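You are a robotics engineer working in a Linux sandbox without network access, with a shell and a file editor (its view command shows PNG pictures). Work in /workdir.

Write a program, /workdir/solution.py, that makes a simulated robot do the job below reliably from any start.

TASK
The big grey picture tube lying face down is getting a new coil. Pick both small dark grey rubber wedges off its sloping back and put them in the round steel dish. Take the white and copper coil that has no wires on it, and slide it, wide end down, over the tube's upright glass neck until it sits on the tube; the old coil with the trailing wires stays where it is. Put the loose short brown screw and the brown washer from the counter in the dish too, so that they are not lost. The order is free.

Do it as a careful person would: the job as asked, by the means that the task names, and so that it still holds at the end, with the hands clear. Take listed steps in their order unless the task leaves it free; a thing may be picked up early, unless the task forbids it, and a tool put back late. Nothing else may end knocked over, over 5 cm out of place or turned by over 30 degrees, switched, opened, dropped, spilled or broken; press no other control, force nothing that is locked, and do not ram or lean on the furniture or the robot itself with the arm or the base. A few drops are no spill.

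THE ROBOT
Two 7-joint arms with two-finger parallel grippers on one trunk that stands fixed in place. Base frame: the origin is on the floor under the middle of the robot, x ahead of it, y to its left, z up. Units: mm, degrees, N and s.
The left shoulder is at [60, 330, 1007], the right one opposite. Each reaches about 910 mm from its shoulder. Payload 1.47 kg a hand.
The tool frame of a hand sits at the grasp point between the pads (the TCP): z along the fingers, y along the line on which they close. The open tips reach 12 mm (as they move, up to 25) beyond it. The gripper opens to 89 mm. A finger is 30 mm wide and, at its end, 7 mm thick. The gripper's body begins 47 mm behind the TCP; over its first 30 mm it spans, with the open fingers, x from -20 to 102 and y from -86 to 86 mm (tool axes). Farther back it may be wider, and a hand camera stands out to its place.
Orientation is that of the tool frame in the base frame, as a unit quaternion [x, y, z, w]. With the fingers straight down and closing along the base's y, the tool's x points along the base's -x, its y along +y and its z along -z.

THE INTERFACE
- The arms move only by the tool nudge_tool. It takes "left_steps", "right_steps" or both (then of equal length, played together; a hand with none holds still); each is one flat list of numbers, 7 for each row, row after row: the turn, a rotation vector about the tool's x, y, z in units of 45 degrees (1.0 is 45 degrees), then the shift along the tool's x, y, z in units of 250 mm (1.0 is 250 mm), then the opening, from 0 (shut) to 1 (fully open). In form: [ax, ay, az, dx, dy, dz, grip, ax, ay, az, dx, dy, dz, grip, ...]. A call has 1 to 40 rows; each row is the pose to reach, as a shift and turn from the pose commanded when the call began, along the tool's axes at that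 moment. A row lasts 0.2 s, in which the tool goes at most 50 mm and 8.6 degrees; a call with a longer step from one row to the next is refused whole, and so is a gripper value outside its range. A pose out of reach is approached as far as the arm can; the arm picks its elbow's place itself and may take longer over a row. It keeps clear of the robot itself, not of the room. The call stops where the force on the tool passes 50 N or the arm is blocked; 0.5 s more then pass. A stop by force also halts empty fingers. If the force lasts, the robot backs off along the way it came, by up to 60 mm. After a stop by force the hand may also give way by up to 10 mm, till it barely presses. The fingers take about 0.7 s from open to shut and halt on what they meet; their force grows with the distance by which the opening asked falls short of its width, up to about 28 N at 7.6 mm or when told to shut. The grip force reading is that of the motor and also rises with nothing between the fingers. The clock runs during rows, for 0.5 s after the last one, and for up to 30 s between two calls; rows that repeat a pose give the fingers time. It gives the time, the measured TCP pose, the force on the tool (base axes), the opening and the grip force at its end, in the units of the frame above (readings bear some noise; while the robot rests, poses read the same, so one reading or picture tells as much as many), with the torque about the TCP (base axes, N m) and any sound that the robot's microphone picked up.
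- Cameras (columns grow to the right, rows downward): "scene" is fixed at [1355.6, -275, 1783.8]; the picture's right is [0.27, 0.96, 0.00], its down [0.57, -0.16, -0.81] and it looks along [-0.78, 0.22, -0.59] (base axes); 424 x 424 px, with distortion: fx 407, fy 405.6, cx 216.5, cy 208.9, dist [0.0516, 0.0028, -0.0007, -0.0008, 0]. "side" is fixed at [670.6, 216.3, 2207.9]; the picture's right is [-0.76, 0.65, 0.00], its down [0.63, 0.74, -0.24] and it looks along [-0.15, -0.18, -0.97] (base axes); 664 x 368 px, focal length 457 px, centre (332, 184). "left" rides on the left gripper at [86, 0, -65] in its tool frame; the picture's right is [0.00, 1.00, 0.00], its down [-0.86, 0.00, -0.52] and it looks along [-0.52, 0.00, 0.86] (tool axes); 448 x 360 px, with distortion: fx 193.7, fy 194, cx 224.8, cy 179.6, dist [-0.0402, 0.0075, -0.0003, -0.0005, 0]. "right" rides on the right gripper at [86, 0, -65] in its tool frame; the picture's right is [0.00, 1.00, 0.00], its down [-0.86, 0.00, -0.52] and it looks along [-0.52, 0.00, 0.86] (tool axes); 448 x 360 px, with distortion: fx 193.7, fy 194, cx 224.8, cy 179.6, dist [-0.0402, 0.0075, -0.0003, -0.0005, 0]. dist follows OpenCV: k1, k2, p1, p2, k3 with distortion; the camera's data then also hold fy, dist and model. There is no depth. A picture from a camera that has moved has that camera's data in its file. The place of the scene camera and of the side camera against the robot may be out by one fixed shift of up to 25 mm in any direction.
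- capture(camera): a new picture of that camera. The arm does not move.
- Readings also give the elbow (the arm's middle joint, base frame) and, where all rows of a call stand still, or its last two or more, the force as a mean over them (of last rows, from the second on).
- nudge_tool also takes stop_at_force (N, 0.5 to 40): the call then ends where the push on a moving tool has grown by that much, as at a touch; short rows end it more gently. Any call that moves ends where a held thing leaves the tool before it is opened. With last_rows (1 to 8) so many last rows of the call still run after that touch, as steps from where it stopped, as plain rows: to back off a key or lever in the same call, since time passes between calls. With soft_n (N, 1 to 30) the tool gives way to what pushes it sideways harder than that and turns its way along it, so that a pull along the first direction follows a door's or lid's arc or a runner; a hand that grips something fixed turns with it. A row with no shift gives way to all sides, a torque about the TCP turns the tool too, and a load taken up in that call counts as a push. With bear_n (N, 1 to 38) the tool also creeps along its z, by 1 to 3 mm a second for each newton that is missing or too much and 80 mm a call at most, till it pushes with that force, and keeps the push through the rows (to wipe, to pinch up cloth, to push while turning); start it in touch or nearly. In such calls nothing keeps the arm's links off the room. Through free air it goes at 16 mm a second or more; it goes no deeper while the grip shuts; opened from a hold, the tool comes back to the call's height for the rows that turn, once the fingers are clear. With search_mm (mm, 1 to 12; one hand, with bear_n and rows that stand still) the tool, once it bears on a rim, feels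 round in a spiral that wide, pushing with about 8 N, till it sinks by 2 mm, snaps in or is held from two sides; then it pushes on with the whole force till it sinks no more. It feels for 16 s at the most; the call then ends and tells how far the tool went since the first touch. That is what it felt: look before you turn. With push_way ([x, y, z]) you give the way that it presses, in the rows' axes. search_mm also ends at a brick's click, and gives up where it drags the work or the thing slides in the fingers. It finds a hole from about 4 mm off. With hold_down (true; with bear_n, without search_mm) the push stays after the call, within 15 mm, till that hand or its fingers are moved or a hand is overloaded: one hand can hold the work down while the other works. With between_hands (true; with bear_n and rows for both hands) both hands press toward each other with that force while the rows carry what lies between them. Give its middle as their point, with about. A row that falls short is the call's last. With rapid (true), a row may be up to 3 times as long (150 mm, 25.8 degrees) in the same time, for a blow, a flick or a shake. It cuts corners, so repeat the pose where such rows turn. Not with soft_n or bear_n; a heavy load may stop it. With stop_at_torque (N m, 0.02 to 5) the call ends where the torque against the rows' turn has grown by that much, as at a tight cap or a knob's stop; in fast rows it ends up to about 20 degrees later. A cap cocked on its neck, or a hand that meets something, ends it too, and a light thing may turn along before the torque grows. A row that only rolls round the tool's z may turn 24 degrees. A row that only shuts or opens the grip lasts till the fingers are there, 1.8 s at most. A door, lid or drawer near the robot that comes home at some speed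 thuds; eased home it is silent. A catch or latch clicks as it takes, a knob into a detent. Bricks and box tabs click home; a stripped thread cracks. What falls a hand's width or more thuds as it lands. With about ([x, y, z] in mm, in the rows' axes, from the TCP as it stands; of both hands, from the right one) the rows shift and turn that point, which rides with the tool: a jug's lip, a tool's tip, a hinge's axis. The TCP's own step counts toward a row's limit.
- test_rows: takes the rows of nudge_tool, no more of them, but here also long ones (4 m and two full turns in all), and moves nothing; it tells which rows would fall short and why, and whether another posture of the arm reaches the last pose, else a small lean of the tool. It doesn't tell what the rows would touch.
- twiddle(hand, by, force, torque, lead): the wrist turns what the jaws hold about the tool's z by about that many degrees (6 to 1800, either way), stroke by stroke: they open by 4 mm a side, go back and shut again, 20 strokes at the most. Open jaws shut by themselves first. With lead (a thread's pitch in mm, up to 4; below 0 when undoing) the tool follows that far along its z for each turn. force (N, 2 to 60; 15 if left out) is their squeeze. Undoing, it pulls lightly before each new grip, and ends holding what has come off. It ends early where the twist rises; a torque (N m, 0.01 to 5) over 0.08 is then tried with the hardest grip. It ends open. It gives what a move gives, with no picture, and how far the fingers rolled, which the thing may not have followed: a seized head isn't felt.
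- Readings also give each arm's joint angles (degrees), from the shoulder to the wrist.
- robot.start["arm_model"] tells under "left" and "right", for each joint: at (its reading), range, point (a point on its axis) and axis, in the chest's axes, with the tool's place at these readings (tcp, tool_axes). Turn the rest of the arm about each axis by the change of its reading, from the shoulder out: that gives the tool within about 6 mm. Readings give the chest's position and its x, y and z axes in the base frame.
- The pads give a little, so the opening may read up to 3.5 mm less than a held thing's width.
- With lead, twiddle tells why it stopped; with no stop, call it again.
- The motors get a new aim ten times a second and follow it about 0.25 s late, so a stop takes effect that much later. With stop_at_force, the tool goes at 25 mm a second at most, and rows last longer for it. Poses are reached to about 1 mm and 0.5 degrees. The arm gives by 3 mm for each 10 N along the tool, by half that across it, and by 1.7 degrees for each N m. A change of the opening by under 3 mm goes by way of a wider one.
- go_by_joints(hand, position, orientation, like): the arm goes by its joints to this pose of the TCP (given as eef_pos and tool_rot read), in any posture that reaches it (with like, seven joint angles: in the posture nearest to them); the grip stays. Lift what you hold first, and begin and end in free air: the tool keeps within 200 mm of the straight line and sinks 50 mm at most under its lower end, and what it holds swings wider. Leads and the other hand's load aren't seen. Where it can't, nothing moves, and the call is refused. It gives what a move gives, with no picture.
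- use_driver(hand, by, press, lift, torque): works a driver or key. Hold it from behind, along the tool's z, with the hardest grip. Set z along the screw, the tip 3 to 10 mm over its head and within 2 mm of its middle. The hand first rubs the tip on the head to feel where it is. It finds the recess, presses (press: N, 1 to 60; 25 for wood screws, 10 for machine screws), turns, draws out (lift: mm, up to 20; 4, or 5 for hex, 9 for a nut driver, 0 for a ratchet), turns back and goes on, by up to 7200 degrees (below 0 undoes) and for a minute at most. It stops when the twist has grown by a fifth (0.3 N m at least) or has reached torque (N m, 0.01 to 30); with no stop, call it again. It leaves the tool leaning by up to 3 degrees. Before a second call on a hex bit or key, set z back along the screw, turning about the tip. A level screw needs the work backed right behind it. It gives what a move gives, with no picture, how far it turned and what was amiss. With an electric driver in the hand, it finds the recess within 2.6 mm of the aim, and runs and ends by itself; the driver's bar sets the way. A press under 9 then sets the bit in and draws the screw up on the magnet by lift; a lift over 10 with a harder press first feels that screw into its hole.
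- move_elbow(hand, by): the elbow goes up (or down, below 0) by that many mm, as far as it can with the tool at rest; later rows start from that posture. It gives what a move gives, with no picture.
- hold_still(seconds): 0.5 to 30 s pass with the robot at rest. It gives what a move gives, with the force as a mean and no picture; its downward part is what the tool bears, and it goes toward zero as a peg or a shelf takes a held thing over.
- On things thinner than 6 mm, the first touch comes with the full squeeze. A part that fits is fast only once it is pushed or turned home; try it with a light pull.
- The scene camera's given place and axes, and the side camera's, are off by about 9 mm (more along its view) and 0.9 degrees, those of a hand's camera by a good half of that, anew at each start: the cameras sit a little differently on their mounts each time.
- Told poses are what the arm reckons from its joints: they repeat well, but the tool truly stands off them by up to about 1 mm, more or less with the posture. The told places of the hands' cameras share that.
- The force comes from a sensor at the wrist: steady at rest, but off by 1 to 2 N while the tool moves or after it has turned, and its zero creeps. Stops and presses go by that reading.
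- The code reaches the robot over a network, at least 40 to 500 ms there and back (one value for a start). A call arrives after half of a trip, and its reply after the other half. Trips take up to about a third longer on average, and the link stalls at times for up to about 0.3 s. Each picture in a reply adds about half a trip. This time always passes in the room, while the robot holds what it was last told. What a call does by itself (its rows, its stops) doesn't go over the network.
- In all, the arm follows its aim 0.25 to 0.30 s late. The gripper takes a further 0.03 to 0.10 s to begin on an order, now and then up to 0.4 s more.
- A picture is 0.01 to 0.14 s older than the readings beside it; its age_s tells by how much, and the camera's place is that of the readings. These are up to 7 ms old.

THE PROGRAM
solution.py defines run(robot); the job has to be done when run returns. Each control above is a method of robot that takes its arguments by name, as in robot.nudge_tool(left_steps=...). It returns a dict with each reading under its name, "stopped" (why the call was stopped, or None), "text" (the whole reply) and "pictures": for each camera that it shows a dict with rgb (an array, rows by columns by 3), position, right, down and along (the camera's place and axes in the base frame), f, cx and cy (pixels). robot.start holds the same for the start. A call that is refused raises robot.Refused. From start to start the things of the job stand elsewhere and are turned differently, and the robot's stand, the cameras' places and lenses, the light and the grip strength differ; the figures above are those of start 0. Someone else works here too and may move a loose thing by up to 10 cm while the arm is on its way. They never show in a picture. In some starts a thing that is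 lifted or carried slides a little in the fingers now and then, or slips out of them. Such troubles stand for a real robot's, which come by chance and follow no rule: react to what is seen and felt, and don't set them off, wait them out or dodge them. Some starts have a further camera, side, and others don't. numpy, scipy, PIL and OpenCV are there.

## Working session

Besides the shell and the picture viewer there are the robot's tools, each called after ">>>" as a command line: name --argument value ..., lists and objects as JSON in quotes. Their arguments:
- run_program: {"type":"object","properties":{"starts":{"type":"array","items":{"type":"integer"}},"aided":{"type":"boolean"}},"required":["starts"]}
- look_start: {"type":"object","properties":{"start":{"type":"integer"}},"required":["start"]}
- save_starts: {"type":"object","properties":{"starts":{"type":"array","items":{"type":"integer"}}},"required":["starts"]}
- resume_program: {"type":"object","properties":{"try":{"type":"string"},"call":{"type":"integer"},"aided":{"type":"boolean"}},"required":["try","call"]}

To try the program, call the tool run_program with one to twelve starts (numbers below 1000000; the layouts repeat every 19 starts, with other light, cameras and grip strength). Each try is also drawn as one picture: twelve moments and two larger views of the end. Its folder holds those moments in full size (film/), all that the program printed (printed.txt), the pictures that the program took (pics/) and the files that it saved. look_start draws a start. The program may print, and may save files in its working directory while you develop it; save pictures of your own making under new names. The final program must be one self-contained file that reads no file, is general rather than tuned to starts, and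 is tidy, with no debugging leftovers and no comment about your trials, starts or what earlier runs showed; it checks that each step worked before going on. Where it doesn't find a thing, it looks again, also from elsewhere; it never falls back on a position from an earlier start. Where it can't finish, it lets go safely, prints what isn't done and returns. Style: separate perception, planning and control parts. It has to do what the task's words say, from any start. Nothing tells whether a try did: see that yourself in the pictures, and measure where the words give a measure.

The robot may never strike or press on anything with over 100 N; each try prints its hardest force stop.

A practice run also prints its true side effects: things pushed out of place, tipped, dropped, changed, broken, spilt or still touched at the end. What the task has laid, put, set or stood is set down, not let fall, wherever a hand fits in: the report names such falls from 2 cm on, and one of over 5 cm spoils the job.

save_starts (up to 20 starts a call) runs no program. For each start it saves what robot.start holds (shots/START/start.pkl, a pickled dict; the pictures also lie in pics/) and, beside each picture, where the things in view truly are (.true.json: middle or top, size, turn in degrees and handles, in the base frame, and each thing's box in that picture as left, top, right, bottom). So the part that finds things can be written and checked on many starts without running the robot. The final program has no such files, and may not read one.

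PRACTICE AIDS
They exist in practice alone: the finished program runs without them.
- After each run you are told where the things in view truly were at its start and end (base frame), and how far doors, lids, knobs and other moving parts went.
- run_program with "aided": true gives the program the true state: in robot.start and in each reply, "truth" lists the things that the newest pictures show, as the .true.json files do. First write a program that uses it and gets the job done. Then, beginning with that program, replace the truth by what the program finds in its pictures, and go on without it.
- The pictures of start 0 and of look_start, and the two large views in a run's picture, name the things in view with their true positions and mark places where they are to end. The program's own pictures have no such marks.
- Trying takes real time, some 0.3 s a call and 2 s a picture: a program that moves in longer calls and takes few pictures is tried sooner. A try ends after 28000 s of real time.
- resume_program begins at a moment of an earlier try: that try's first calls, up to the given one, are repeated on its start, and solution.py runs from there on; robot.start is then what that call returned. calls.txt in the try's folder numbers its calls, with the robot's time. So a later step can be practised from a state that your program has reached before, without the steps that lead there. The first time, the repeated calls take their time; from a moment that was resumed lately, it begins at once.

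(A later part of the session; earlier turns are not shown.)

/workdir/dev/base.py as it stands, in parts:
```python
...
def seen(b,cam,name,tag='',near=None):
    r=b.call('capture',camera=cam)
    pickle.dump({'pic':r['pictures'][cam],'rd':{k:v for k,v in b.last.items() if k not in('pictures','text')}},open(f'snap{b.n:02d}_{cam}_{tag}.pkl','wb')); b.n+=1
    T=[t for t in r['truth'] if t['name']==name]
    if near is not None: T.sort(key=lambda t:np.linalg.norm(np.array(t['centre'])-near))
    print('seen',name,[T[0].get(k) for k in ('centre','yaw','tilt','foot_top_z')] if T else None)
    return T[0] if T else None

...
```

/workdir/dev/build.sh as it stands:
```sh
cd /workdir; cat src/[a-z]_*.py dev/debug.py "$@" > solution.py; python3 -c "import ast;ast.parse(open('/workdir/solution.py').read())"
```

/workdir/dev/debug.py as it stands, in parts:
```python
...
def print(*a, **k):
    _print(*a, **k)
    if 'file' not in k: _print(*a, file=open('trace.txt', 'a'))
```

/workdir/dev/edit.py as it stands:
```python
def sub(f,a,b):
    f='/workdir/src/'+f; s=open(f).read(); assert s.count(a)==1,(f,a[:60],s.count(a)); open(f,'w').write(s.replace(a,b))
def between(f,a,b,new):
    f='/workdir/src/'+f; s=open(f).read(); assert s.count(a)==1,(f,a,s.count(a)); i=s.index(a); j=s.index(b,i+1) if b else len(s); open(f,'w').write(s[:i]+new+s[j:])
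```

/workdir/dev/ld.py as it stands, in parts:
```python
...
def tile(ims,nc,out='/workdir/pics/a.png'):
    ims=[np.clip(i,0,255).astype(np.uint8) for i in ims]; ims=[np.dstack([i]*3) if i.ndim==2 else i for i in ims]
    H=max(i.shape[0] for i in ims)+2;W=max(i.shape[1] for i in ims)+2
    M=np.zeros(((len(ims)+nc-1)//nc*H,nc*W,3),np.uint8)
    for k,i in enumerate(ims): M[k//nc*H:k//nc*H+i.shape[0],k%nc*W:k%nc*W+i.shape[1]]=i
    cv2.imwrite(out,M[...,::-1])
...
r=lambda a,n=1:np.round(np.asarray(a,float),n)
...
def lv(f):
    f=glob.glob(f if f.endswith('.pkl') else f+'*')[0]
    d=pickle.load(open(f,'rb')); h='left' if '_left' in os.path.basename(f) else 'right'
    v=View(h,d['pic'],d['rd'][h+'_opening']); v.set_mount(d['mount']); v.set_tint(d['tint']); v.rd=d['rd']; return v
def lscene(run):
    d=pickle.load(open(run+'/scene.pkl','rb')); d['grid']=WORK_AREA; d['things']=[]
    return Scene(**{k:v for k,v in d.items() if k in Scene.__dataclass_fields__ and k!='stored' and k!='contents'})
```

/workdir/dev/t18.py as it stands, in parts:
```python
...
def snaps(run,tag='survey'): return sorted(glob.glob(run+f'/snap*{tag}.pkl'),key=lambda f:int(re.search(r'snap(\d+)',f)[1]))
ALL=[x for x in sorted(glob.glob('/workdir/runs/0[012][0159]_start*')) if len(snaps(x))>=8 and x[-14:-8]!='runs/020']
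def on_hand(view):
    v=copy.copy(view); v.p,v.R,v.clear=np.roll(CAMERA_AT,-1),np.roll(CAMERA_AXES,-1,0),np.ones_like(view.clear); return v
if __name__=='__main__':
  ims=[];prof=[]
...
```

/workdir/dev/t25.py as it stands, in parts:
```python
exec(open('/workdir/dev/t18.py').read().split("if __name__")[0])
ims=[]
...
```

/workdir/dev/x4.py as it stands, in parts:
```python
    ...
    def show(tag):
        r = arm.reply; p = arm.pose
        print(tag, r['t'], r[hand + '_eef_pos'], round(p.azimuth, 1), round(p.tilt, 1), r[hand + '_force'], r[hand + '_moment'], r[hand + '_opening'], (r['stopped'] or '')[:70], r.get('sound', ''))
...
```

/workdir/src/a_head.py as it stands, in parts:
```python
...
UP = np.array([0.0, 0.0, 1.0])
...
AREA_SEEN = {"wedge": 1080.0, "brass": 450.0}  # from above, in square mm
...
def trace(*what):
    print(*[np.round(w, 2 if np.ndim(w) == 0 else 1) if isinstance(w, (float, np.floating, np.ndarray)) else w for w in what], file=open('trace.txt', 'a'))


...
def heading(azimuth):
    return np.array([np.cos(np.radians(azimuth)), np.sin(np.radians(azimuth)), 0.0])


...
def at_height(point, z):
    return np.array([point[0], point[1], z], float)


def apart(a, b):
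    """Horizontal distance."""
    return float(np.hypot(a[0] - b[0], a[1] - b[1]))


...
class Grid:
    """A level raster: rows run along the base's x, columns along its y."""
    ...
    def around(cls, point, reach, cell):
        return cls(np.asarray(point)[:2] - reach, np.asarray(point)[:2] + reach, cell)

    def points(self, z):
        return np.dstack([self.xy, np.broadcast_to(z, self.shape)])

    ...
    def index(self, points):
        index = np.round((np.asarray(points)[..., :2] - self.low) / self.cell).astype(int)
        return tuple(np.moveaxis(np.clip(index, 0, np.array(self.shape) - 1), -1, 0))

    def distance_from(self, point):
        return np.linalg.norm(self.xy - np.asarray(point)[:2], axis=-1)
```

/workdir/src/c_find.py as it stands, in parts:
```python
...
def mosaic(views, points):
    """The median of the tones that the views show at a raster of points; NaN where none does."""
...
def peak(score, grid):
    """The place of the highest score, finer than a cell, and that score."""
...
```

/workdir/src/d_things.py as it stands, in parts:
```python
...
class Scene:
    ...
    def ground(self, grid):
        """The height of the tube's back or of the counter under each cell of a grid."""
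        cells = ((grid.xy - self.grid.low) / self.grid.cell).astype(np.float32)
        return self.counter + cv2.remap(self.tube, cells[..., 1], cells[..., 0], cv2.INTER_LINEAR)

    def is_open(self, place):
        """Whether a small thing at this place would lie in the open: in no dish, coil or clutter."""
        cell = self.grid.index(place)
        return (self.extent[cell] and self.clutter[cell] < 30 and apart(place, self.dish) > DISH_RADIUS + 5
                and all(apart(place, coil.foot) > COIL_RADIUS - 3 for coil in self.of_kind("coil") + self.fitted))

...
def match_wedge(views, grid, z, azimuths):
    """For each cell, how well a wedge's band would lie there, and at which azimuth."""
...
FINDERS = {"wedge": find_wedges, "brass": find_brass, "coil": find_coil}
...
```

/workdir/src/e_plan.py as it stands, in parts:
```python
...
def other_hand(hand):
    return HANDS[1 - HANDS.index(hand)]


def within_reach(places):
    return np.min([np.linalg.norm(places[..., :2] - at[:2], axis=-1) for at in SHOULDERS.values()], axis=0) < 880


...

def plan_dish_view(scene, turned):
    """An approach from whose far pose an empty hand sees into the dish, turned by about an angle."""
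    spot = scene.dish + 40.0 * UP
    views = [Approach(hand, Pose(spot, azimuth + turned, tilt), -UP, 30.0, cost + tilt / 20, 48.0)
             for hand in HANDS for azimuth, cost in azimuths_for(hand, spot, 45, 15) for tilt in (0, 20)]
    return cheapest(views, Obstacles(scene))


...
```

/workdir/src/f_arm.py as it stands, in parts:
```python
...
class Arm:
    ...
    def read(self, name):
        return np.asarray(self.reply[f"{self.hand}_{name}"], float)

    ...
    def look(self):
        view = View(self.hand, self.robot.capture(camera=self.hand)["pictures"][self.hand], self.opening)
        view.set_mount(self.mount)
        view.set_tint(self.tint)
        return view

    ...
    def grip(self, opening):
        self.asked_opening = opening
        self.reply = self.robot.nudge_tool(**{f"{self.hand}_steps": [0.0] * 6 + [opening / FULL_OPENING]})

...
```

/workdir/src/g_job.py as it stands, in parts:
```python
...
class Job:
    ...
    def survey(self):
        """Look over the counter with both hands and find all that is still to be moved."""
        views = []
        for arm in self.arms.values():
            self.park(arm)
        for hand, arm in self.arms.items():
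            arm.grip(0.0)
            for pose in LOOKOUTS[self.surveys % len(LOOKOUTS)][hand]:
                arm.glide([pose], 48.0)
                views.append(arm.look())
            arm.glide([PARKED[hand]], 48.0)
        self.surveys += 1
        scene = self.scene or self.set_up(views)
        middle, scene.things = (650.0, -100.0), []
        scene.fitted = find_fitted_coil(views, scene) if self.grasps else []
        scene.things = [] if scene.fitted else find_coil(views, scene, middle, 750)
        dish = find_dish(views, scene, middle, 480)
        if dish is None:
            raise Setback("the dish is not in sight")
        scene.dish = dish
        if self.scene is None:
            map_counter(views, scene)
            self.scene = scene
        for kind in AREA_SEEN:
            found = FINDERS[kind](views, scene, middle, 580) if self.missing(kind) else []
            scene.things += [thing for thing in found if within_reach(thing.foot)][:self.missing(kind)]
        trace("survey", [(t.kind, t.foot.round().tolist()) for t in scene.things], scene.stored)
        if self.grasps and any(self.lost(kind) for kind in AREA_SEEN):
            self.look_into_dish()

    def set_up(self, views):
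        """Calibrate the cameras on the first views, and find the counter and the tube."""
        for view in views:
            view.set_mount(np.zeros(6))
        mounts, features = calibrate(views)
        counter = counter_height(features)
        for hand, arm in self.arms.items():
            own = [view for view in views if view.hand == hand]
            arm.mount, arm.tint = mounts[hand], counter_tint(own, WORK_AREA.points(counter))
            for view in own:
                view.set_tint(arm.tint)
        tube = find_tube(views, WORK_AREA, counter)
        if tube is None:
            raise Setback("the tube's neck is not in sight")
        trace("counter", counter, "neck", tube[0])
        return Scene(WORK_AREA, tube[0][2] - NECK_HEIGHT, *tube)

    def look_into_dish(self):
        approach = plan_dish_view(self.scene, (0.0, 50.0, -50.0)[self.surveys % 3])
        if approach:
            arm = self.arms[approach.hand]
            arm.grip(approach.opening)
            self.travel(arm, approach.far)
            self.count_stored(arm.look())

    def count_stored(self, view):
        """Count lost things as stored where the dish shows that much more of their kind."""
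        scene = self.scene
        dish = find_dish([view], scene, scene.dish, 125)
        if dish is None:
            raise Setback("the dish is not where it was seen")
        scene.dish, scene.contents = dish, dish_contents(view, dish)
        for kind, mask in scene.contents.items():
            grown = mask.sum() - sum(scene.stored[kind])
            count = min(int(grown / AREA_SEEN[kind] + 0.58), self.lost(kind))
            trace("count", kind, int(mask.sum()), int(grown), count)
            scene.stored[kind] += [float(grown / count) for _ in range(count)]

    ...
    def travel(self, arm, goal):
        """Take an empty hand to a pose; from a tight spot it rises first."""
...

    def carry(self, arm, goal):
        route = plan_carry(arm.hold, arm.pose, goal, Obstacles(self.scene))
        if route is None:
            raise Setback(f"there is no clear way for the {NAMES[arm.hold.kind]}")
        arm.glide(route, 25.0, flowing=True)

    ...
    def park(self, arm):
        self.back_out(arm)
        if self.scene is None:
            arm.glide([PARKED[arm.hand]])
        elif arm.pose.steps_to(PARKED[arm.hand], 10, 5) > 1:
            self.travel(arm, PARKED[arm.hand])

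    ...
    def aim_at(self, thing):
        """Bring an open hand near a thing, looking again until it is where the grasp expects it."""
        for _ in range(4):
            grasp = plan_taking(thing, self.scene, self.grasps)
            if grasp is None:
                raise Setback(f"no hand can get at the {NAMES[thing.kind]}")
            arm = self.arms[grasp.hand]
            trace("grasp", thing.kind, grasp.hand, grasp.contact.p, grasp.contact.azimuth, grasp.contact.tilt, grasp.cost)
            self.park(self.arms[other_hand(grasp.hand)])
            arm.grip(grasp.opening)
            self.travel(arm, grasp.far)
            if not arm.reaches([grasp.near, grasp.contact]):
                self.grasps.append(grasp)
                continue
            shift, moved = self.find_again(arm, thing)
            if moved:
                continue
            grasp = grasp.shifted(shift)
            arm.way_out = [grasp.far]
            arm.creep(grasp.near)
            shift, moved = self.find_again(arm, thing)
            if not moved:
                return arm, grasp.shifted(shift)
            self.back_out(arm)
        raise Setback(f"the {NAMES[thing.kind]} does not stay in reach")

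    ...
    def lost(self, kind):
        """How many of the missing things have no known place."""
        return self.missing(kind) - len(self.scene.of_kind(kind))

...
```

```bash
cd /workdir && for d in runs/01[0-5]* runs/02[56]*; do f=$d/trace.txt; [ -f $f ] || f=$d/printed.txt; if grep -q "slipped" $f; then echo "== $(basename $d)"; grep -B5 "slipped" $f | cut -c1-110 | grep -v "^spot\|^wedge"; fi; done | head -120
```

```text
== 011_start19
store [ 632.8 -129.1  944. ] 19.32 20.32 -1.0
   r [ 601.5 -139.8 1067.9] 19 20 19.1 [-1.4  0.4  0.3] 
snap 10 store t 79.6
dish [ 617.7 -143.6] 0.63
   r [ 619.8 -135.5 1021.6] 19 20 0.0 [ 0.1 -0.3 -0.1] stopped in row 7 (right hand): the held thing left the 
Setback: the rubber wedge slipped out of the fingers.
== 011_start20
held 51.5
   l [ 779.4  -86.7 1070.3] -18 60 51.5 [-0.3  0.2 -4.3] 
snap 46 take t 330.1
collar [-0.5  0.5  3. ] 0.93
   l [ 708.8   72.9 1273.4] -12 61 0.0 [-0.5  1.5  1.3] stopped in row 15 (left hand): the held thing left the
Setback: the coil slipped out of the fingers.
== 011_start21
   r [ 580.2 -114.4  923.6] 37 0 46.4 [-0.2  0.  -0.2] stopped in row 16 (right hand): the force on the tool c
touch True 0.43
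   r [ 579.9 -113.9  924.3] 37 0 46.4 [ 0.2  0.3 -0.8] 
held 25.6
   r [ 579.8 -115.5 1048.9] 37 0 0.0 [ 0.   0.  -0.1] stopped in row 12 (right hand): the held thing left the 
Setback: the screw or washer slipped out of the fingers.
== 011_start27
   r [ 556.1 -249.8 1066.2] 72 20 25.9 [0.3 0.2 0.1] 
snap 72 store t 452.0
dish [ 550.5 -215.3] 0.59
   r [ 566.6 -221.3  981.6] 72 20 25.9 [ 0.2 -0.4 -0.3] 
   r [ 566.9 -221.4  951.8] 72 20 0.0 [ 0.1 -0.2  0.2] stopped in row 13 (right hand): the force on the tool c
Setback: the screw or washer slipped out of the fingers.
== 025_start26
   l [ 704.7  202.9 1253.9] -11 60 51.1 [ 0.2  0.8 -4.8] stopped in row 2 (left hand): the force on the tool c
Setback: something is in the hand's way.
   l [ 704.8  202.  1366.4] -11 60 51.1 [ 0.1  0.1 -4.8] 
stand [ 559.   541.1 1014.8] 23.12 60.0 4.44
   l [ 564.6  523.8 1093.1] 21 60 0.0 [ 0.4  0.3 -0.8] stopped in row 29 (left hand): the held thing left the 
Setback: the coil slipped out of the fingers.
--
   r [ 607.  -410.9  924.5] -8 0 46.5 [ 0.1  0.1 -0.2] 
held 25.5
   r [ 606.3 -411.2  982.3] -8 0 25.5 [ 0.1 -0.5  0.1] 
store [ 636.7 -165.   943.3] 15.96 0.0 0.5
   r [ 636.8 -169.   992.6] 15 0 0.0 [-0.2 -0.1  0.6] stopped in row 17 (right hand): the held thing left the 
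Setback: the screw or washer slipped out of the fingers.
== 026_start30
   l [ 705.8  297.4 1247.2] -3 60 60.1 [ 0.2  0.  -4.6] 
snap 24 centre_on_neck t 209.4
collar [-0.3 -0.   0. ] 0.92
tip [ 0.1  0.1 -8.4] 0.93
   l [ 706.   301.  1216.3] -2 60 27.5 [ 0.5  2.7 -6.2] stopped in row 12 (left hand): the held thing left the
Setback: the coil slipped out of the fingers.
== 026_start32
   r [ 778.7 -121.4  927.4] 16 20 46.1 [-0.1  0.   0. ] 
held 25.7
   r [ 778.6 -121.5  981.8] 16 20 25.7 [ 0.2  0.  -0.3] 
store [ 546.3 -246.8  940. ] 9.71 20.0 0.5
   r [ 635.  -201.5  983.1] 12 20 0.0 [-0.2 -0.9  0.5] stopped in row 11 (right hand): the held thing left the
Setback: the screw or washer slipped out of the fingers.
== 026_start34
   r [ 498.3 -481.6  927.5] -48 30 45.5 [ 0.  -0.3  0.2] 
held 25.7
   r [ 498.1 -481.4  981.8] -48 30 25.7 [ 0.   0.  -0.4] 
store [ 488.1 -112.7  943.2] -3.15 30.0 0.71
   r [ 494.  -324.3  985.8] -29 30 0.0 [0.4 0.7 0. ] stopped in row 13 (right hand): the held thing left the t
Setback: the screw or washer slipped out of the fingers.
--
   r [ 492.1 -435.5  924.3] -28 0 45.9 [ 0.   0.  -0.1] 
held 26.1
   r [ 491.8 -435.6  977.3] -28 0 26.1 [0.  0.2 0.1] 
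store [ 488.5 -111.7  938.9] -3.0 0.0 0.65
   r [ 488.7 -155.1  981.9] -6 0 0.0 [-0.4  0.1 -0.5] stopped in row 17 (right hand): the held thing left the 
Setback: the screw or washer slipped out of the fingers.
```

```bash
cd /workdir && cat > /tmp/e.py <<'E'
exec(open('/workdir/dev/edit.py').read())
sub('e_plan.py','''def plan_dish_view(scene, turned):
    """An approach from whose far pose an empty hand sees into the dish, turned by about an angle."""
    spot = scene.dish + 40.0 * UP
''','''def plan_close_look(scene, place, turned):
    """An approach from whose far pose an empty hand looks down on a place, turned by about an angle."""
    spot = at_height(place, scene.counter + scene.tube[scene.grid.index(place)] + 40.0)
''')
between('g_job.py','''        for kind in AREA_SEEN:
            found = FINDERS[kind](views, scene, middle, 580)''','''    def set_up(self''','''        self.note_lost(views, middle, 580)
        trace("survey", [(t.kind, t.foot.round().tolist()) for t in scene.things], scene.stored)
        for place in [scene.dish] + [place for _, place in scene.drops[-2:]]:
            if any(self.lost(kind) for kind in AREA_SEEN):
                self.look_closely(place)

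''')
between('g_job.py','''    def look_into_dish(self):''','''    def count_stored(self''','''    def note_lost(self, views, near, reach):
        """Note the places of lost small things that some views show."""
        things = self.scene.things
        for kind in filter(self.lost, AREA_SEEN):
            things += [seen for seen in FINDERS[kind](views, self.scene, near, reach) if within_reach(seen.foot)
                       and all(apart(seen.foot, thing.foot) > 15 for thing in things)][:self.lost(kind)]

    def look_closely(self, place):
        """Look for lost things at and round a place, from another side after each survey."""
        approach = plan_close_look(self.scene, place, (0.0, 50.0, -50.0)[self.surveys % 3])
        if approach:
            arm = self.arms[approach.hand]
            self.go_to(arm, approach)
            view = arm.look()
            if self.grasps and place is self.scene.dish:
                self.count_stored(view)
            self.note_lost([view], place, 200)

''')
sub('g_job.py','''            self.park(self.arms[other_hand(grasp.hand)])
            arm.grip(grasp.opening)
            self.travel(arm, grasp.far)
''','''            self.go_to(arm, grasp)
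''')
sub('g_job.py','''    def carry(self, arm, goal):''','''    def go_to(self, arm, approach):
        """Take an empty hand to the far pose of an approach, with the other one out of the way."""
        self.park(self.arms[other_hand(arm.hand)])
        arm.grip(approach.opening)
        self.travel(arm, approach.far)

    def carry(self, arm, goal):''')
E
python3 /tmp/e.py; sh dev/build.sh
```

```text
(no output)
```

>>> run_program --starts '[36,37,22,38,39,40,41,42,43,44,45,46]'

```text
start 36: the program ran to its end; ended at 397 s after 192 calls; force stops 0; side effects: none; picture: runs/032_start36/film.png
truly, at the start (base frame, mm): rubber wedge middle [573.0, 327.0, 1050.0], turned 163.0 degrees; steel parts dish middle [518.0, -63.0, 921.0], turned 109.0 degrees; rubber wedge middle [626.0, 216.0, 1052.0], turned -112.0 degrees; spare yoke middle [852.0, -130.0, 955.0], turned -177.0 degrees; picture tube middle [687.0, 296.0, 1066.0], turned -90.0 degrees; tube screw middle [690.0, -358.0, 911.0], turned 33.0 degrees; tube washer middle [461.0, -204.0, 901.0], turned 146.0 degrees; lid middle [640.0, -505.0, 1110.0], turned -90.0 degrees; enamel mug middle [520.0, -505.0, 940.0], turned -180.0 degrees; kettle lid middle [528.0, -655.0, 1037.0], turned 180.0 degrees; water bottle middle [640.0, -505.0, 1006.0], turned -90.0 degrees
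truly, at the end (base frame, mm): rubber wedge middle [533.0, -41.0, 921.0], turned 172.0 degrees; steel parts dish middle [518.0, -63.0, 921.0], turned 109.0 degrees; rubber wedge middle [531.0, -76.0, 920.0], turned -147.0 degrees; spare yoke middle [660.0, 300.0, 1110.0], turned -139.0 degrees; picture tube middle [687.0, 296.0, 1066.0], turned -90.0 degrees; tube screw middle [497.0, -49.0, 926.0], turned 45.0 degrees; tube washer middle [489.0, -67.0, 915.0], turned 168.0 degrees; lid middle [640.0, -505.0, 1110.0], turned -90.0 degrees; kettle lid middle [528.0, -655.0, 1037.0], turned 180.0 degrees
truly, parts that move: kitchen scale tare button slides from 0 (shut) to 2 (open) mm: -0 at the start, -0 to -0 on the way, -0 at the end
Setback: the rubber wedge slipped out of the fingers.
Setback: no coil is in sight.
Done: the coil sits on the tube; the wedges, the screw and the washer are in the dish.

start 37: the program ran to its end; ended at 647 s after 350 calls; force stops 0; side effects: none; picture: runs/032_start37/film.png
truly, at the start (base frame, mm): rubber wedge middle [623.0, 277.0, 1050.0], turned 163.0 degrees; steel parts dish middle [555.0, -127.0, 921.0], turned -153.0 degrees; rubber wedge middle [676.0, 166.0, 1052.0], turned -112.0 degrees; spare yoke middle [788.0, -197.0, 955.0], turned -56.0 degrees; picture tube middle [737.0, 246.0, 1066.0], turned -90.0 degrees; tube screw middle [587.0, -438.0, 911.0], turned -56.0 degrees; tube washer middle [646.0, -327.0, 901.0], turned 98.0 degrees; lid middle [690.0, -555.0, 1110.0], turned -90.0 degrees
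truly, at the end (base frame, mm): rubber wedge middle [623.0, 277.0, 1050.0], turned 163.0 degrees; steel parts dish middle [555.0, -127.0, 921.0], turned -153.0 degrees; rubber wedge middle [676.0, 166.0, 1052.0], turned -112.0 degrees; spare yoke middle [710.0, 250.0, 1110.0], turned -28.0 degrees; picture tube middle [737.0, 246.0, 1066.0], turned -90.0 degrees; tube screw middle [539.0, -115.0, 925.0], turned -111.0 degrees; tube washer middle [585.0, -129.0, 915.0], turned 119.0 degrees; lid middle [690.0, -555.0, 1110.0], turned -90.0 degrees
truly, parts that move: kitchen scale tare button slides from 0 (shut) to 2 (open) mm: -0 at the start, -0 to -0 on the way, -0 at the end
Setback: the rubber wedge is not where it was seen.
Setback: the rubber wedge is not where it was seen.
Setback: the rubber wedge is not where it was seen.
Setback: the rubber wedge is not where it was seen.
Setback: the coil slipped out of the fingers.
Setback: the rubber wedge is not where it was seen.
Setback: the rubber wedge is not where it was seen.
Setback: no rubber wedge is in sight.
Setback: the rubber wedge is not where it was seen.
Not in place: 2 x rubber wedge.

start 22: the program ran to its end; ended at 620 s after 314 calls; force stops 0; side effects: none; picture: runs/032_start22/film.png
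truly, at the start (base frame, mm): rubber wedge middle [623.0, 227.0, 1050.0], turned 163.0 degrees; steel parts dish middle [586.0, -299.0, 921.0], turned 67.0 degrees; rubber wedge middle [676.0, 116.0, 1052.0], turned -112.0 degrees; spare yoke middle [893.0, -213.0, 955.0], turned 108.0 degrees; picture tube middle [737.0, 196.0, 1066.0], turned -90.0 degrees; tube screw middle [572.0, -479.0, 911.0], turned -106.0 degrees; tube washer middle [700.0, -313.0, 901.0], turned 69.0 degrees
truly, at the end (base frame, mm): rubber wedge middle [623.0, 227.0, 1050.0], turned 163.0 degrees; steel parts dish middle [586.0, -299.0, 921.0], turned 67.0 degrees; rubber wedge middle [676.0, 116.0, 1052.0], turned -112.0 degrees; spare yoke middle [710.0, 200.0, 1110.0], turned 126.0 degrees; picture tube middle [737.0, 196.0, 1066.0], turned -90.0 degrees; tube screw middle [567.0, -287.0, 925.0], turned -175.0 degrees; tube washer middle [612.0, -300.0, 915.0], turned 71.0 degrees
Setback: the rubber wedge is not where it was seen.
Setback: the rubber wedge is not where it was seen.
Setback: the rubber wedge is not where it was seen.
Setback: the rubber wedge is not where it was seen.
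Setback: the right hand did not arrive: out of reach.
Setback: the rubber wedge is not where it was seen.
Setback: no rubber wedge is in sight.
Setback: no rubber wedge is in sight.
Setback: no rubber wedge is in sight.
Not in place: 2 x rubber wedge.

start 38: the program ran to its end; ended at 273 s after 129 calls; force stops 0; side effects: none; picture: runs/032_start38/film.png
truly, at the start (base frame, mm): rubber wedge middle [573.0, 277.0, 1050.0], turned 163.0 degrees; steel parts dish middle [619.0, -139.0, 921.0], turned -92.0 degrees; rubber wedge middle [626.0, 166.0, 1052.0], turned -112.0 degrees; spare yoke middle [817.0, -90.0, 955.0], turned -86.0 degrees; picture tube middle [687.0, 246.0, 1066.0], turned -90.0 degrees; tube screw middle [636.0, -439.0, 911.0], turned -169.0 degrees; tube washer middle [483.0, -455.0, 901.0], turned -43.0 degrees; degaussing lead middle [725.0, 283.0, 1006.0]; lid middle [640.0, -555.0, 1110.0], turned -90.0 degrees; enamel mug middle [520.0, -555.0, 940.0], turned -180.0 degrees
truly, at the end (base frame, mm): rubber wedge middle [595.0, -127.0, 921.0], turned 139.0 degrees; steel parts dish middle [619.0, -139.0, 921.0], turned -91.0 degrees; rubber wedge middle [647.0, -140.0, 920.0], turned -162.0 degrees; spare yoke middle [660.0, 250.0, 1110.0], turned -76.0 degrees; picture tube middle [687.0, 246.0, 1066.0], turned -90.0 degrees; tube screw middle [606.0, -160.0, 925.0], turned -144.0 degrees; tube washer middle [628.0, -121.0, 915.0], turned -65.0 degrees; lid middle [640.0, -555.0, 1110.0], turned -90.0 degrees
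Done: the coil sits on the tube; the wedges, the screw and the washer are in the dish.

start 39: the program ran to its end; ended at 332 s after 157 calls; force stops 0; side effects: none; picture: runs/032_start39/film.png
truly, at the start (base frame, mm): rubber wedge middle [523.0, 327.0, 1050.0], turned 163.0 degrees; steel parts dish middle [521.0, -96.0, 921.0], turned 86.0 degrees; rubber wedge middle [576.0, 216.0, 1052.0], turned -112.0 degrees; spare yoke middle [786.0, -89.0, 955.0], turned 146.0 degrees; picture tube middle [637.0, 296.0, 1066.0], turned -90.0 degrees; tube screw middle [484.0, -394.0, 911.0], turned 101.0 degrees; tube washer middle [564.0, -422.0, 901.0], turned 97.0 degrees; lid middle [590.0, -505.0, 1110.0], turned -90.0 degrees; enamel mug middle [470.0, -505.0, 940.0], turned -180.0 degrees; water bottle middle [590.0, -505.0, 1006.0], turned -90.0 degrees; kettle lid middle [478.0, -655.0, 1037.0], turned 180.0 degrees; degaussing lead middle [675.0, 333.0, 1006.0]; stove kettle middle [495.0, -655.0, 1012.0], turned 180.0 degrees
truly, at the end (base frame, mm): rubber wedge middle [548.0, -95.0, 921.0], turned 138.0 degrees; steel parts dish middle [521.0, -96.0, 921.0], turned 86.0 degrees; rubber wedge middle [499.0, -112.0, 920.0], turned -154.0 degrees; spare yoke middle [610.0, 300.0, 1110.0], turned 160.0 degrees; picture tube middle [637.0, 296.0, 1066.0], turned -90.0 degrees; tube screw middle [533.0, -122.0, 925.0], turned 92.0 degrees; tube washer middle [498.0, -84.0, 915.0], turned -135.0 degrees; lid middle [590.0, -505.0, 1110.0], turned -90.0 degrees; kettle lid middle [478.0, -655.0, 1037.0], turned 180.0 degrees; water bottle middle [590.0, -505.0, 1006.0], turned -90.0 degrees; enamel mug middle [470.0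, -505.0, 940.0], turned -180.0 degrees
truly, parts that move: kitchen scale tare button slides from 0 (shut) to 2 (open) mm: -0 at the start, -0 to -0 on the way, -0 at the end
Setback: the rubber wedge is not where it was seen.
Done: the coil sits on the tube; the wedges, the screw and the washer are in the dish.

start 40: the program ran to its end; ended at 430 s after 184 calls; force stops 0; side effects: none; picture: runs/032_start40/film.png
truly, at the start (base frame, mm): rubber wedge middle [573.0, 377.0, 1050.0], turned 163.0 degrees; steel parts dish middle [501.0, -1.0, 921.0], turned 178.0 degrees; rubber wedge middle [626.0, 266.0, 1052.0], turned -112.0 degrees; spare yoke middle [721.0, -131.0, 955.0], turned 35.0 degrees; picture tube middle [687.0, 346.0, 1066.0], turned -90.0 degrees; tube screw middle [672.0, -336.0, 911.0], turned -118.0 degrees; tube washer middle [575.0, -213.0, 901.0], turned 46.0 degrees; lid middle [640.0, -455.0, 1110.0], turned -90.0 degrees; enamel mug middle [520.0, -455.0, 940.0], turned -180.0 degrees; kettle lid middle [528.0, -605.0, 1037.0], turned 180.0 degrees; water bottle middle [640.0, -455.0, 1006.0], turned -90.0 degrees; stove kettle middle [545.0, -605.0, 1012.0], turned 180.0 degrees
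truly, at the end (base frame, mm): rubber wedge middle [480.0, 13.0, 921.0], turned 141.0 degrees; steel parts dish middle [501.0, -1.0, 921.0], turned 178.0 degrees; rubber wedge middle [530.0, 1.0, 920.0], turned -145.0 degrees; spare yoke middle [660.0, 350.0, 1110.0], turned 69.0 degrees; picture tube middle [687.0, 346.0, 1066.0], turned -90.0 degrees; tube screw middle [490.0, -21.0, 925.0], turned -70.0 degrees; tube washer middle [515.0, 19.0, 915.0], turned 72.0 degrees; lid middle [640.0, -455.0, 1110.0], turned -90.0 degrees; kettle lid middle [528.0, -605.0, 1037.0], turned 180.0 degrees
truly, parts that move: kitchen scale tare button slides from 0 (shut) to 2 (open) mm: -0 at the start, -0 to -0 on the way, -0 at the end
Setback: the rubber wedge is not where it was seen.
Setback: no rubber wedge is in sight.
Done: the coil sits on the tube; the wedges, the screw and the washer are in the dish.

start 41: the program ran to its end; ended at 408 s after 183 calls; force stops 0; side effects: none; picture: runs/032_start41/film.png
truly, at the start (base frame, mm): rubber wedge middle [623.0, 227.0, 1050.0], turned 163.0 degrees; steel parts dish middle [586.0, -299.0, 921.0], turned 67.0 degrees; rubber wedge middle [676.0, 116.0, 1052.0], turned -112.0 degrees; spare yoke middle [893.0, -213.0, 955.0], turned 108.0 degrees; picture tube middle [737.0, 196.0, 1066.0], turned -90.0 degrees; tube screw middle [572.0, -479.0, 911.0], turned -106.0 degrees; tube washer middle [700.0, -313.0, 901.0], turned 69.0 degrees; degaussing lead middle [775.0, 233.0, 1006.0]
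truly, at the end (base frame, mm): rubber wedge middle [560.0, -323.0, 921.0], turned 91.0 degrees; steel parts dish middle [586.0, -299.0, 921.0], turned 67.0 degrees; rubber wedge middle [613.0, -300.0, 920.0], turned -177.0 degrees; spare yoke middle [710.0, 200.0, 1110.0], turned 126.0 degrees; picture tube middle [737.0, 196.0, 1066.0], turned -90.0 degrees; tube screw middle [571.0, -275.0, 925.0], turned -84.0 degrees; tube washer middle [584.0, -328.0, 915.0], turned 105.0 degrees
Setback: the fingers did not close on the screw or washer.
Done: the coil sits on the tube; the wedges, the screw and the washer are in the dish.

start 42: the program ran to its end; ended at 295 s after 149 calls; force stops 0; side effects: none; picture: runs/032_start42/film.png
truly, at the start (base frame, mm): rubber wedge middle [573.0, 277.0, 1050.0], turned 163.0 degrees; steel parts dish middle [494.0, -238.0, 921.0], turned 60.0 degrees; rubber wedge middle [626.0, 166.0, 1052.0], turned -112.0 degrees; spare yoke middle [847.0, -127.0, 955.0], turned 158.0 degrees; picture tube middle [687.0, 246.0, 1066.0], turned -90.0 degrees; tube screw middle [631.0, -322.0, 911.0], turned 62.0 degrees; tube washer middle [561.0, -427.0, 901.0], turned -60.0 degrees; lid middle [640.0, -555.0, 1110.0], turned -90.0 degrees; enamel mug middle [520.0, -555.0, 940.0], turned -180.0 degrees
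truly, at the end (base frame, mm): rubber wedge middle [521.0, -236.0, 921.0], turned 129.0 degrees; steel parts dish middle [494.0, -238.0, 921.0], turned 60.0 degrees; rubber wedge middle [474.0, -251.0, 920.0], turned -169.0 degrees; spare yoke middle [660.0, 250.0, 1110.0], turned -167.0 degrees; picture tube middle [687.0, 246.0, 1066.0], turned -90.0 degrees; tube screw middle [511.0, -270.0, 925.0], turned 71.0 degrees; tube washer middle [471.0, -228.0, 915.0], turned -28.0 degrees; lid middle [640.0, -555.0, 1110.0], turned -90.0 degrees
Done: the coil sits on the tube; the wedges, the screw and the washer are in the dish.

start 43: the program ran to its end; ended at 310 s after 130 calls; force stops 0; side effects: none; picture: runs/032_start43/film.png
truly, at the start (base frame, mm): rubber wedge middle [573.0, 327.0, 1050.0], turned 163.0 degrees; steel parts dish middle [497.0, -81.0, 921.0], turned 111.0 degrees; rubber wedge middle [626.0, 216.0, 1052.0], turned -112.0 degrees; spare yoke middle [798.0, -48.0, 955.0], turned -11.0 degrees; picture tube middle [687.0, 296.0, 1066.0], turned -90.0 degrees; tube screw middle [632.0, 21.0, 911.0], turned 141.0 degrees; tube washer middle [542.0, -295.0, 901.0], turned -17.0 degrees; lid middle [640.0, -505.0, 1110.0], turned -90.0 degrees; enamel mug middle [520.0, -505.0, 940.0], turned -180.0 degrees; kettle lid middle [528.0, -655.0, 1037.0], turned 180.0 degrees; water bottle middle [640.0, -505.0, 1006.0], turned -90.0 degrees
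truly, at the end (base frame, mm): rubber wedge middle [477.0, -72.0, 921.0], turned 137.0 degrees; steel parts dish middle [497.0, -81.0, 921.0], turned 112.0 degrees; rubber wedge middle [525.0, -81.0, 920.0], turned -151.0 degrees; spare yoke middle [660.0, 300.0, 1110.0], turned 1.0 degrees; picture tube middle [687.0, 296.0, 1066.0], turned -90.0 degrees; tube screw middle [474.0, -95.0, 925.0], turned 105.0 degrees; tube washer middle [509.0, -61.0, 915.0], turned 14.0 degrees; lid middle [640.0, -505.0, 1110.0], turned -90.0 degrees; kettle lid middle [528.0, -655.0, 1037.0], turned 180.0 degrees
Done: the coil sits on the tube; the wedges, the screw and the washer are in the dish.

start 44: the program ran to its end; ended at 316 s after 156 calls; force stops 0; side effects: none; picture: runs/032_start44/film.png
truly, at the start (base frame, mm): rubber wedge middle [573.0, 277.0, 1050.0], turned 163.0 degrees; steel parts dish middle [497.0, -130.0, 921.0], turned 163.0 degrees; rubber wedge middle [626.0, 166.0, 1052.0], turned -112.0 degrees; spare yoke middle [758.0, -143.0, 955.0], turned -37.0 degrees; picture tube middle [687.0, 246.0, 1066.0], turned -90.0 degrees; tube screw middle [489.0, -443.0, 911.0], turned 63.0 degrees; tube washer middle [593.0, -316.0, 901.0], turned 92.0 degrees; lid middle [640.0, -555.0, 1110.0], turned -90.0 degrees; enamel mug middle [520.0, -555.0, 940.0], turned -180.0 degrees
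truly, at the end (base frame, mm): rubber wedge middle [525.0, -130.0, 921.0], turned 135.0 degrees; steel parts dish middle [497.0, -130.0, 921.0], turned 163.0 degrees; rubber wedge middle [479.0, -145.0, 920.0], turned -160.0 degrees; spare yoke middle [660.0, 250.0, 1110.0], turned -22.0 degrees; picture tube middle [687.0, 246.0, 1066.0], turned -90.0 degrees; tube screw middle [473.0, -119.0, 925.0], turned -139.0 degrees; tube washer middle [498.0, -105.0, 915.0], turned 119.0 degrees; lid middle [640.0, -555.0, 1110.0], turned -90.0 degrees
truly, parts that move: kitchen scale tare button slides from 0 (shut) to 2 (open) mm: -0 at the start, -0 to -0 on the way, -0 at the end
Setback: the screw or washer is not where it was seen.
Done: the coil sits on the tube; the wedges, the screw and the washer are in the dish.

start 45: the program ran to its end; ended at 309 s after 148 calls; force stops 0; side effects: none; picture: runs/032_start45/film.png
truly, at the start (base frame, mm): rubber wedge middle [623.0, 227.0, 1050.0], turned 163.0 degrees; steel parts dish middle [626.0, -190.0, 921.0], turned 79.0 degrees; rubber wedge middle [676.0, 116.0, 1052.0], turned -112.0 degrees; spare yoke middle [876.0, -162.0, 955.0], turned -145.0 degrees; picture tube middle [737.0, 196.0, 1066.0], turned -90.0 degrees; tube screw middle [540.0, -478.0, 911.0], turned -77.0 degrees; tube washer middle [605.0, -412.0, 901.0], turned 101.0 degrees; degaussing lead middle [775.0, 233.0, 1006.0]
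truly, at the end (base frame, mm): rubber wedge middle [606.0, -176.0, 921.0], turned 136.0 degrees; steel parts dish middle [626.0, -190.0, 921.0], turned 79.0 degrees; rubber wedge middle [652.0, -202.0, 920.0], turned -168.0 degrees; spare yoke middle [711.0, 200.0, 1110.0], turned -131.0 degrees; picture tube middle [737.0, 196.0, 1066.0], turned -90.0 degrees; tube screw middle [612.0, -214.0, 925.0], turned -79.0 degrees; tube washer middle [647.0, -179.0, 915.0], turned 115.0 degrees
truly, parts that move: kitchen scale tare button slides from 0 (shut) to 2 (open) mm: -0 at the start, -0 to -0 on the way, -0 at the end
Done: the coil sits on the tube; the wedges, the screw and the washer are in the dish.

start 46: the program ran to its end; ended at 1078 s after 565 calls; force stops 0; side effects: tube washer was let fall 3 cm into its place; picture: runs/032_start46/film.png
truly, at the start (base frame, mm): rubber wedge middle [623.0, 277.0, 1050.0], turned 163.0 degrees; steel parts dish middle [550.0, -212.0, 921.0], turned 58.0 degrees; rubber wedge middle [676.0, 166.0, 1052.0], turned -112.0 degrees; spare yoke middle [752.0, -221.0, 955.0], turned -82.0 degrees; picture tube middle [737.0, 246.0, 1066.0], turned -90.0 degrees; tube screw middle [542.0, -363.0, 911.0], turned -50.0 degrees; tube washer middle [712.0, -329.0, 901.0], turned -24.0 degrees; lid middle [690.0, -555.0, 1110.0], turned -90.0 degrees
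truly, at the end (base frame, mm): rubber wedge middle [623.0, 276.0, 1050.0], turned 163.0 degrees; steel parts dish middle [550.0, -212.0, 921.0], turned 58.0 degrees; rubber wedge middle [581.0, -210.0, 920.0], turned -167.0 degrees; spare yoke middle [711.0, 250.0, 1110.0], turned -37.0 degrees; picture tube middle [737.0, 246.0, 1066.0], turned -90.0 degrees; tube screw middle [527.0, -213.0, 925.0], turned -31.0 degrees; tube washer middle [587.0, -234.0, 915.0], turned -59.0 degrees; lid middle [690.0, -555.0, 1110.0], turned -90.0 degrees
Setback: the rubber wedge is not where it was seen.
Setback: the rubber wedge is not where it was seen.
Setback: the rubber wedge is not where it was seen.
Setback: no rubber wedge is in sight.
Setback: the fingers did not close on the screw or washer.
Setback: the fingers did not close on the screw or washer.
Setback: the fingers did not close on the screw or washer.
Setback: the fingers did not close on the screw or washer.
Setback: the rubber wedge is not where it was seen.
Setback: no rubber wedge is in sight.
Setback: no rubber wedge is in sight.
Setback: no rubber wedge is in sight.
Setback: the fingers did not close on the screw or washer.
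Setback: the fingers did not close on the screw or washer.
Setback: the screw or washer slipped out of the fingers.
Not in place: 1 x rubber wedge.
```

```bash
cd /workdir; for s in 37 22 46 39 40; do echo "== $s"; grep "^wedge\|^grasp wedge\|^snap.*\(find_again\|look_c\)\|^Setback\|^counter" runs/032_start$s/trace.txt | tr '\n' ';' | sed 's/  */ /g; s/snap \([0-9]*\) [a-z_]* t [0-9.]*/#\1/g; s/;grasp/\ngrasp/g' | cut -c1-330 | head -7; done
```

```text
== 37
counter 900.33 neck [ 710.4 249.5 1230.8];wedge [621.4 277.5] 342.0 0.57;wedge [676.6 165.2] 69.0 0.54;wedge [1110.8 -306.1] 312.0 0.34
grasp wedge left [ 607.5 282. 1065.4] -18.0 35.76 0.14;#8;wedge [677. 163.4] 75.0 0.63;wedge [622.1 276.4] 345.0 0.6;wedge [642.1 388.5] 276.0 0.32;#9;wedge [676.9 163.6] 75.0 0.57;wedge [643.1 386. ] 276.0 0.29;Setback: the rubber wedge is not where it was seen.;wedge [622.1 277.3] 345.0 0.56;wedge [676. 164.8] 69.0 0.52;wedge 
grasp wedge left [ 608. 281. 1065.7] -15.0 35.55 0.11;#18;wedge [677.3 164.3] 75.0 0.65;wedge [622.1 277. ] 345.0 0.59;wedge [641.9 387.8] 279.0 0.35;#19;wedge [676.9 164.6] 75.0 0.58;wedge [643.4 385.1] 276.0 0.29;Setback: the rubber wedge is not where it was seen.;wedge [621.3 277.8] 342.0 0.54;wedge [676.2 165.5] 72.0 0.52;we
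grasp wedge left [ 607.3 282.3 1065.4] -18.0 35.71 0.14;#28;wedge [677.4 164.3] 75.0 0.66;wedge [621.8 277.1] 345.0 0.57;#29;wedge [676.7 164.3] 75.0 0.57;wedge [642.6 386. ] 279.0 0.29;Setback: the rubber wedge is not where it was seen.;wedge [622.6 277.7] 342.0 0.6;wedge [676.6 164.8] 69.0 0.52;wedge [1120.1 -43.9] 0.0 0.4
grasp wedge left [ 608.3 282.4 1065.5] -18.0 36.37 0.14;#38;wedge [677.6 164.6] 75.0 0.62;wedge [622.4 277.1] 345.0 0.55;#39;wedge [677.2 164.6] 75.0 0.56;wedge [642.9 386.4] 279.0 0.31;Setback: the rubber wedge is not where it was seen.;wedge [621.7 278. ] 342.0 0.55;wedge [676.2 165.3] 69.0 0.5;wedge [1120.6 -37.7] 42.0 0.37;#
grasp wedge right [ 670.1 147.4 1065.5] 69.0 43.91 1.02;#78;Setback: the rubber wedge is not where it was seen.;wedge [620.8 278.7] 342.0 0.49;wedge [1143.1 -316.4] 228.0 0.33;#87;wedge [464.5 3.3] 84.0 0.31;wedge [ 473.5 -152.3] 195.0 0.26;#88
grasp wedge left [ 606.6 283.3 1064.9] -18.0 36.21 0.43;#89;wedge [676.7 161.3] 75.0 0.44
== 22
counter 899.58 neck [ 710.3 200.3 1230.8];wedge [622.1 227.7] 342.0 0.57;wedge [676.6 114.9] 69.0 0.54;wedge [1126.2 -91.6] 6.0 0.34
grasp wedge left [ 608.2 232.3 1065.7] -18.0 35.75 0.09;#8;wedge [677.9 112.7] 75.0 0.65;wedge [622.1 226.2] 345.0 0.65;wedge [637.8 339.9] 252.0 0.23;#9;wedge [678.2 112.8] 75.0 0.57;wedge [643.5 335.9] 276.0 0.28;Setback: the rubber wedge is not where it was seen.;wedge [621.9 228.1] 342.0 0.61;wedge [676.7 115.1] 69.0 0.56;we
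grasp wedge left [ 608. 232.6 1065.6] -18.0 35.75 0.09;#18;wedge [678. 113.1] 75.0 0.62;wedge [622. 226.3] 345.0 0.64;wedge [642.2 338.5] 276.0 0.33;wedge [578.9 225.2] 240.0 0.21;#19;wedge [677.9 111.6] 75.0 0.57;wedge [642.9 335.3] 279.0 0.3;Setback: the rubber wedge is not where it was seen.;wedge [621. 228.1] 339.0 0.56;wedg
grasp wedge left [ 607.3 233.4 1065.5] -21.0 35.85 0.12;#28;wedge [621.7 226.1] 345.0 0.64;wedge [678. 113.2] 75.0 0.61;#29;wedge [677.4 111.9] 75.0 0.63;wedge [642.6 336.4] 276.0 0.32;Setback: the rubber wedge is not where it was seen.;wedge [620.7 227.2] 342.0 0.59;wedge [1125.4 -92.8] 0.0 0.57;wedge [676.4 115.5] 69.0 0.51
grasp wedge left [ 606.8 231.7 1065.4] -18.0 35.75 0.08;#38;wedge [677.6 112.4] 75.0 0.66;wedge [621.6 225.9] 345.0 0.66;wedge [641.9 337.6] 276.0 0.32;#39;wedge [677.4 111.8] 75.0 0.59;wedge [642.8 334.8] 276.0 0.31;Setback: the rubber wedge is not where it was seen.;wedge [620.7 227.6] 342.0 0.58;wedge [676.3 115.4] 69.0 0.55;
grasp wedge left [ 599.5 233.7 1063.9] -18.0 51.75 0.9;#75;wedge [678.6 109. ] 75.0 0.6;wedge [639.1 338.2] 276.0 0.33;Setback: the rubber wedge is not where it was seen.;wedge [1124.2 -92.5] 0.0 0.32;#84;wedge [ 467.3 -148.9] 84.0 0.34;Setback: no rubber wedge is in sight.;wedge [1125.6 -94. ] 0.0 0.56;wedge [923.2 397.9] 84.0 
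== 46
counter 897.59 neck [ 709.9 251.2 1229.6];wedge [621.4 279.3] 342.0 0.6;wedge [676.8 165.5] 72.0 0.52
grasp wedge left [ 607.4 283.8 1064.3] -18.0 35.91 0.14;#8;wedge [621.8 277.5] 345.0 0.62;wedge [678. 164.7] 75.0 0.63;wedge [641.9 391.6] 276.0 0.32;#9;wedge [677.9 163.2] 75.0 0.6;wedge [643.1 388.9] 276.0 0.3;Setback: the rubber wedge is not where it was seen.;wedge [621.5 279.6] 342.0 0.6;wedge [676.2 166.2] 69.0 0.53;wedge 
grasp wedge left [ 607.5 284.1 1064.4] -18.0 35.75 0.14;#18;wedge [621.9 277.3] 345.0 0.68;wedge [677.8 164. ] 75.0 0.65;wedge [642.3 389.7] 273.0 0.32;wedge [579.6 273.2] 225.0 0.23;#19;wedge [678. 163.2] 75.0 0.58;wedge [643.3 387.9] 276.0 0.34;Setback: the rubber wedge is not where it was seen.;wedge [620.5 278.7] 342.0 0.59;
grasp wedge left [ 606.5 283.2 1064.2] -18.0 35.75 0.14;#28;wedge [677.8 163.6] 75.0 0.61;wedge [622. 277.4] 345.0 0.62;wedge [642. 389.9] 276.0 0.34;wedge [575.5 278.9] 216.0 0.22;#29;wedge [677.9 162.7] 75.0 0.57;wedge [643.4 388.1] 276.0 0.3;Setback: the rubber wedge is not where it was seen.;wedge [675.9 166. ] 69.0 0.55;wed
grasp wedge right [ 669.2 148.6 1064. ] 69.0 44.1 0.74;#39;wedge [621.3 282.4] 336.0 0.56;wedge [677.2 167.6] 69.0 0.55;#40;wedge [677.1 166.1] 66.0 0.63;wedge [621.1 281.6] 339.0 0.57;Setback: no rubber wedge is in sight.;wedge [620.5 278.3] 342.0 0.58;wedge [1123.6 -43.1] 0.0 0.31;#51;#52;#62;#63;Setback: the fingers did not c
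grasp wedge right [ 463.9 -127.2 923.5] 84.0 10.0 1.13;#110;Setback: the rubber wedge is not where it was seen.;wedge [1124. -42.4] 0.0 0.54;wedge [1146.2 -76.6] -9.0 0.44;#119;wedge [ 465.4 -231.9] 192.0 0.33;Setback: no rubber wedge is in sight.;wedge [1122.4 -37. ] 51.0 0.36;#128;Setback: no rubber wedge is in sight.;wedge [1
== 39
counter 901.66 neck [ 610.1 300. 1232.2];wedge [576. 215.1] 69.0 0.59;wedge [521.7 326.2] 345.0 0.59;wedge [1025.1 10. ] 42.0 0.4
grasp wedge left [ 507.5 330. 1066.9] -15.0 35.91 0.16;#8;wedge [577.4 213.5] 72.0 0.66;wedge [522.3 326.3] 342.0 0.57;#9;wedge [577.5 214.3] 75.0 0.59;wedge [543.1 436.8] 276.0 0.29;Setback: the rubber wedge is not where it was seen.;wedge [522. 326.6] 342.0 0.63;wedge [576.4 214.5] 69.0 0.59
grasp wedge left [ 507.8 331.2 1067.1] -18.0 36.25 0.2;#18;wedge [577.1 213.7] 72.0 0.66;wedge [522.2 326.6] 342.0 0.57;wedge [541.8 438.3] 279.0 0.31;#19;wedge [577.5 214.4] 75.0 0.61;wedge [521.1 326.6] 345.0 0.55;wedge [542.9 436.5] 276.0 0.29
grasp wedge right [ 571.1 200.7 1067.2] 69.0 36.05 0.25;#22;wedge [576.9 216.6] 66.0 0.55;#23;wedge [576.3 215.7] 69.0 0.58;#26;#27;#34;#35;#38;#39;
== 40
counter 900.0 neck [ 660. 349.7 1231.2];wedge [571.6 376.5] 342.0 0.59;wedge [626.8 264.5] 72.0 0.48;wedge [1072.1 61.3] 48.0 0.38
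grasp wedge left [ 557.5 381.1 1065.9] -18.0 36.21 0.26;#8;wedge [572.4 376. ] 345.0 0.64;wedge [627.8 263.7] 75.0 0.62;wedge [591.8 487.6] 279.0 0.32;#9;wedge [628.2 263.5] 75.0 0.56;wedge [593. 485.6] 279.0 0.3;Setback: the rubber wedge is not where it was seen.;wedge [626.6 265. ] 69.0 0.5;wedge [1074.9 61.9] 51.0 0.47;#18
grasp wedge right [ 619.9 247.5 1065.8] 69.0 44.07 0.66;#19;wedge [570.5 380.7] 339.0 0.59;wedge [626. 266.4] 69.0 0.49;#20;wedge [570.3 380.3] 336.0 0.56;wedge [625.8 264.6] 66.0 0.61;Setback: no rubber wedge is in sight.;wedge [571.6 376.6] 342.0 0.6;wedge [1074.3 61.4] 51.0 0.4
grasp wedge left [ 557.4 381.2 1066. ] -18.0 36.21 0.26;#31;wedge [572. 376.8] 342.0 0.64;wedge [591.9 488.4] 276.0 0.33;wedge [529.1 375.8] 192.0 0.2;#32;wedge [571.5 377. ] 345.0 0.61;wedge [629.9 490. ] 312.0 0.29;wedge [593.2 486.3] 276.0 0.3;#35;#36;#44;#45;#48;#49;
```

```bash
cd /workdir && cat > dev/t26.py <<'E'
exec(open('/workdir/dev/t18.py').read().split("if __name__")[0])
ims=[]
for run,n,c,az in (('032_start37','09',(622,277,1042),342),('032_start22','09',(622,227,1042),342),('032_start46','09',(622,277,1042),342),('032_start38','09',(572,277,1042),342),('026_start30','09',(622,327,1042),342),('032_start37','78',(677,165,1042),69)):
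    v=lv(f'/workdir/runs/{run}/snap{n}_'); sc=lscene('/workdir/runs/'+run)
    im=v.rgb.copy(); e=cv2.Canny(v.clear*255,50,100)>0; im[e]=(255,0,0); ims.append(im)
    band=np.array(c[:2])+11*heading(az)[:2]
    g=Grid.around(band,60,1.7); z=sc.ground(g)+9
    s,a=match_wedge([v],g,z,np.arange(0,360,12.)); p,score=peak(s*(g.distance_from(band)<10),g)
    tones=mosaic([v],g.points(z)); az=a[g.index(p)]
    at=(g.xy-p)@[1,1j]/np.exp(1j*np.radians(az))
    b=tones[(abs(at.real)<2.5)&(abs(at.imag)<7)]; o=tones[(abs(at.real+16)<8)&(abs(at.imag)<6)]
    print(run,n,r(p),az,r(score,2),r(b.mean(0)-o.mean(0),2),r(o[:,0].std(),2),'nan',np.isnan(o[:,0]).mean(),sc.is_open(p))
tile(ims,3)
E
python3 dev/t26.py
```

```text
032_start37 09 [632.  274.4] 348.0 0.59 [0.64 0.04 0.19] 0.15 nan 0.0 True
032_start22 09 [632.4 224.4] 348.0 0.59 [0.61 0.04 0.18] 0.13 nan 0.0 True
032_start46 09 [632.3 275.8] 348.0 0.59 [0.6  0.05 0.19] 0.13 nan 0.0 True
032_start38 09 [579.3 276.2] 336.0 0.52 [0.66 0.04 0.18] 0.04 nan 0.0 True
026_start30 09 [632.6 325.3] 348.0 0.57 [0.62 0.04 0.19] 0.11 nan 0.0 True
032_start37 78 [677.5 179.5] 312.0 0.44 [-0.02  0.02  0.15] 0.77 nan 0.0 True
```

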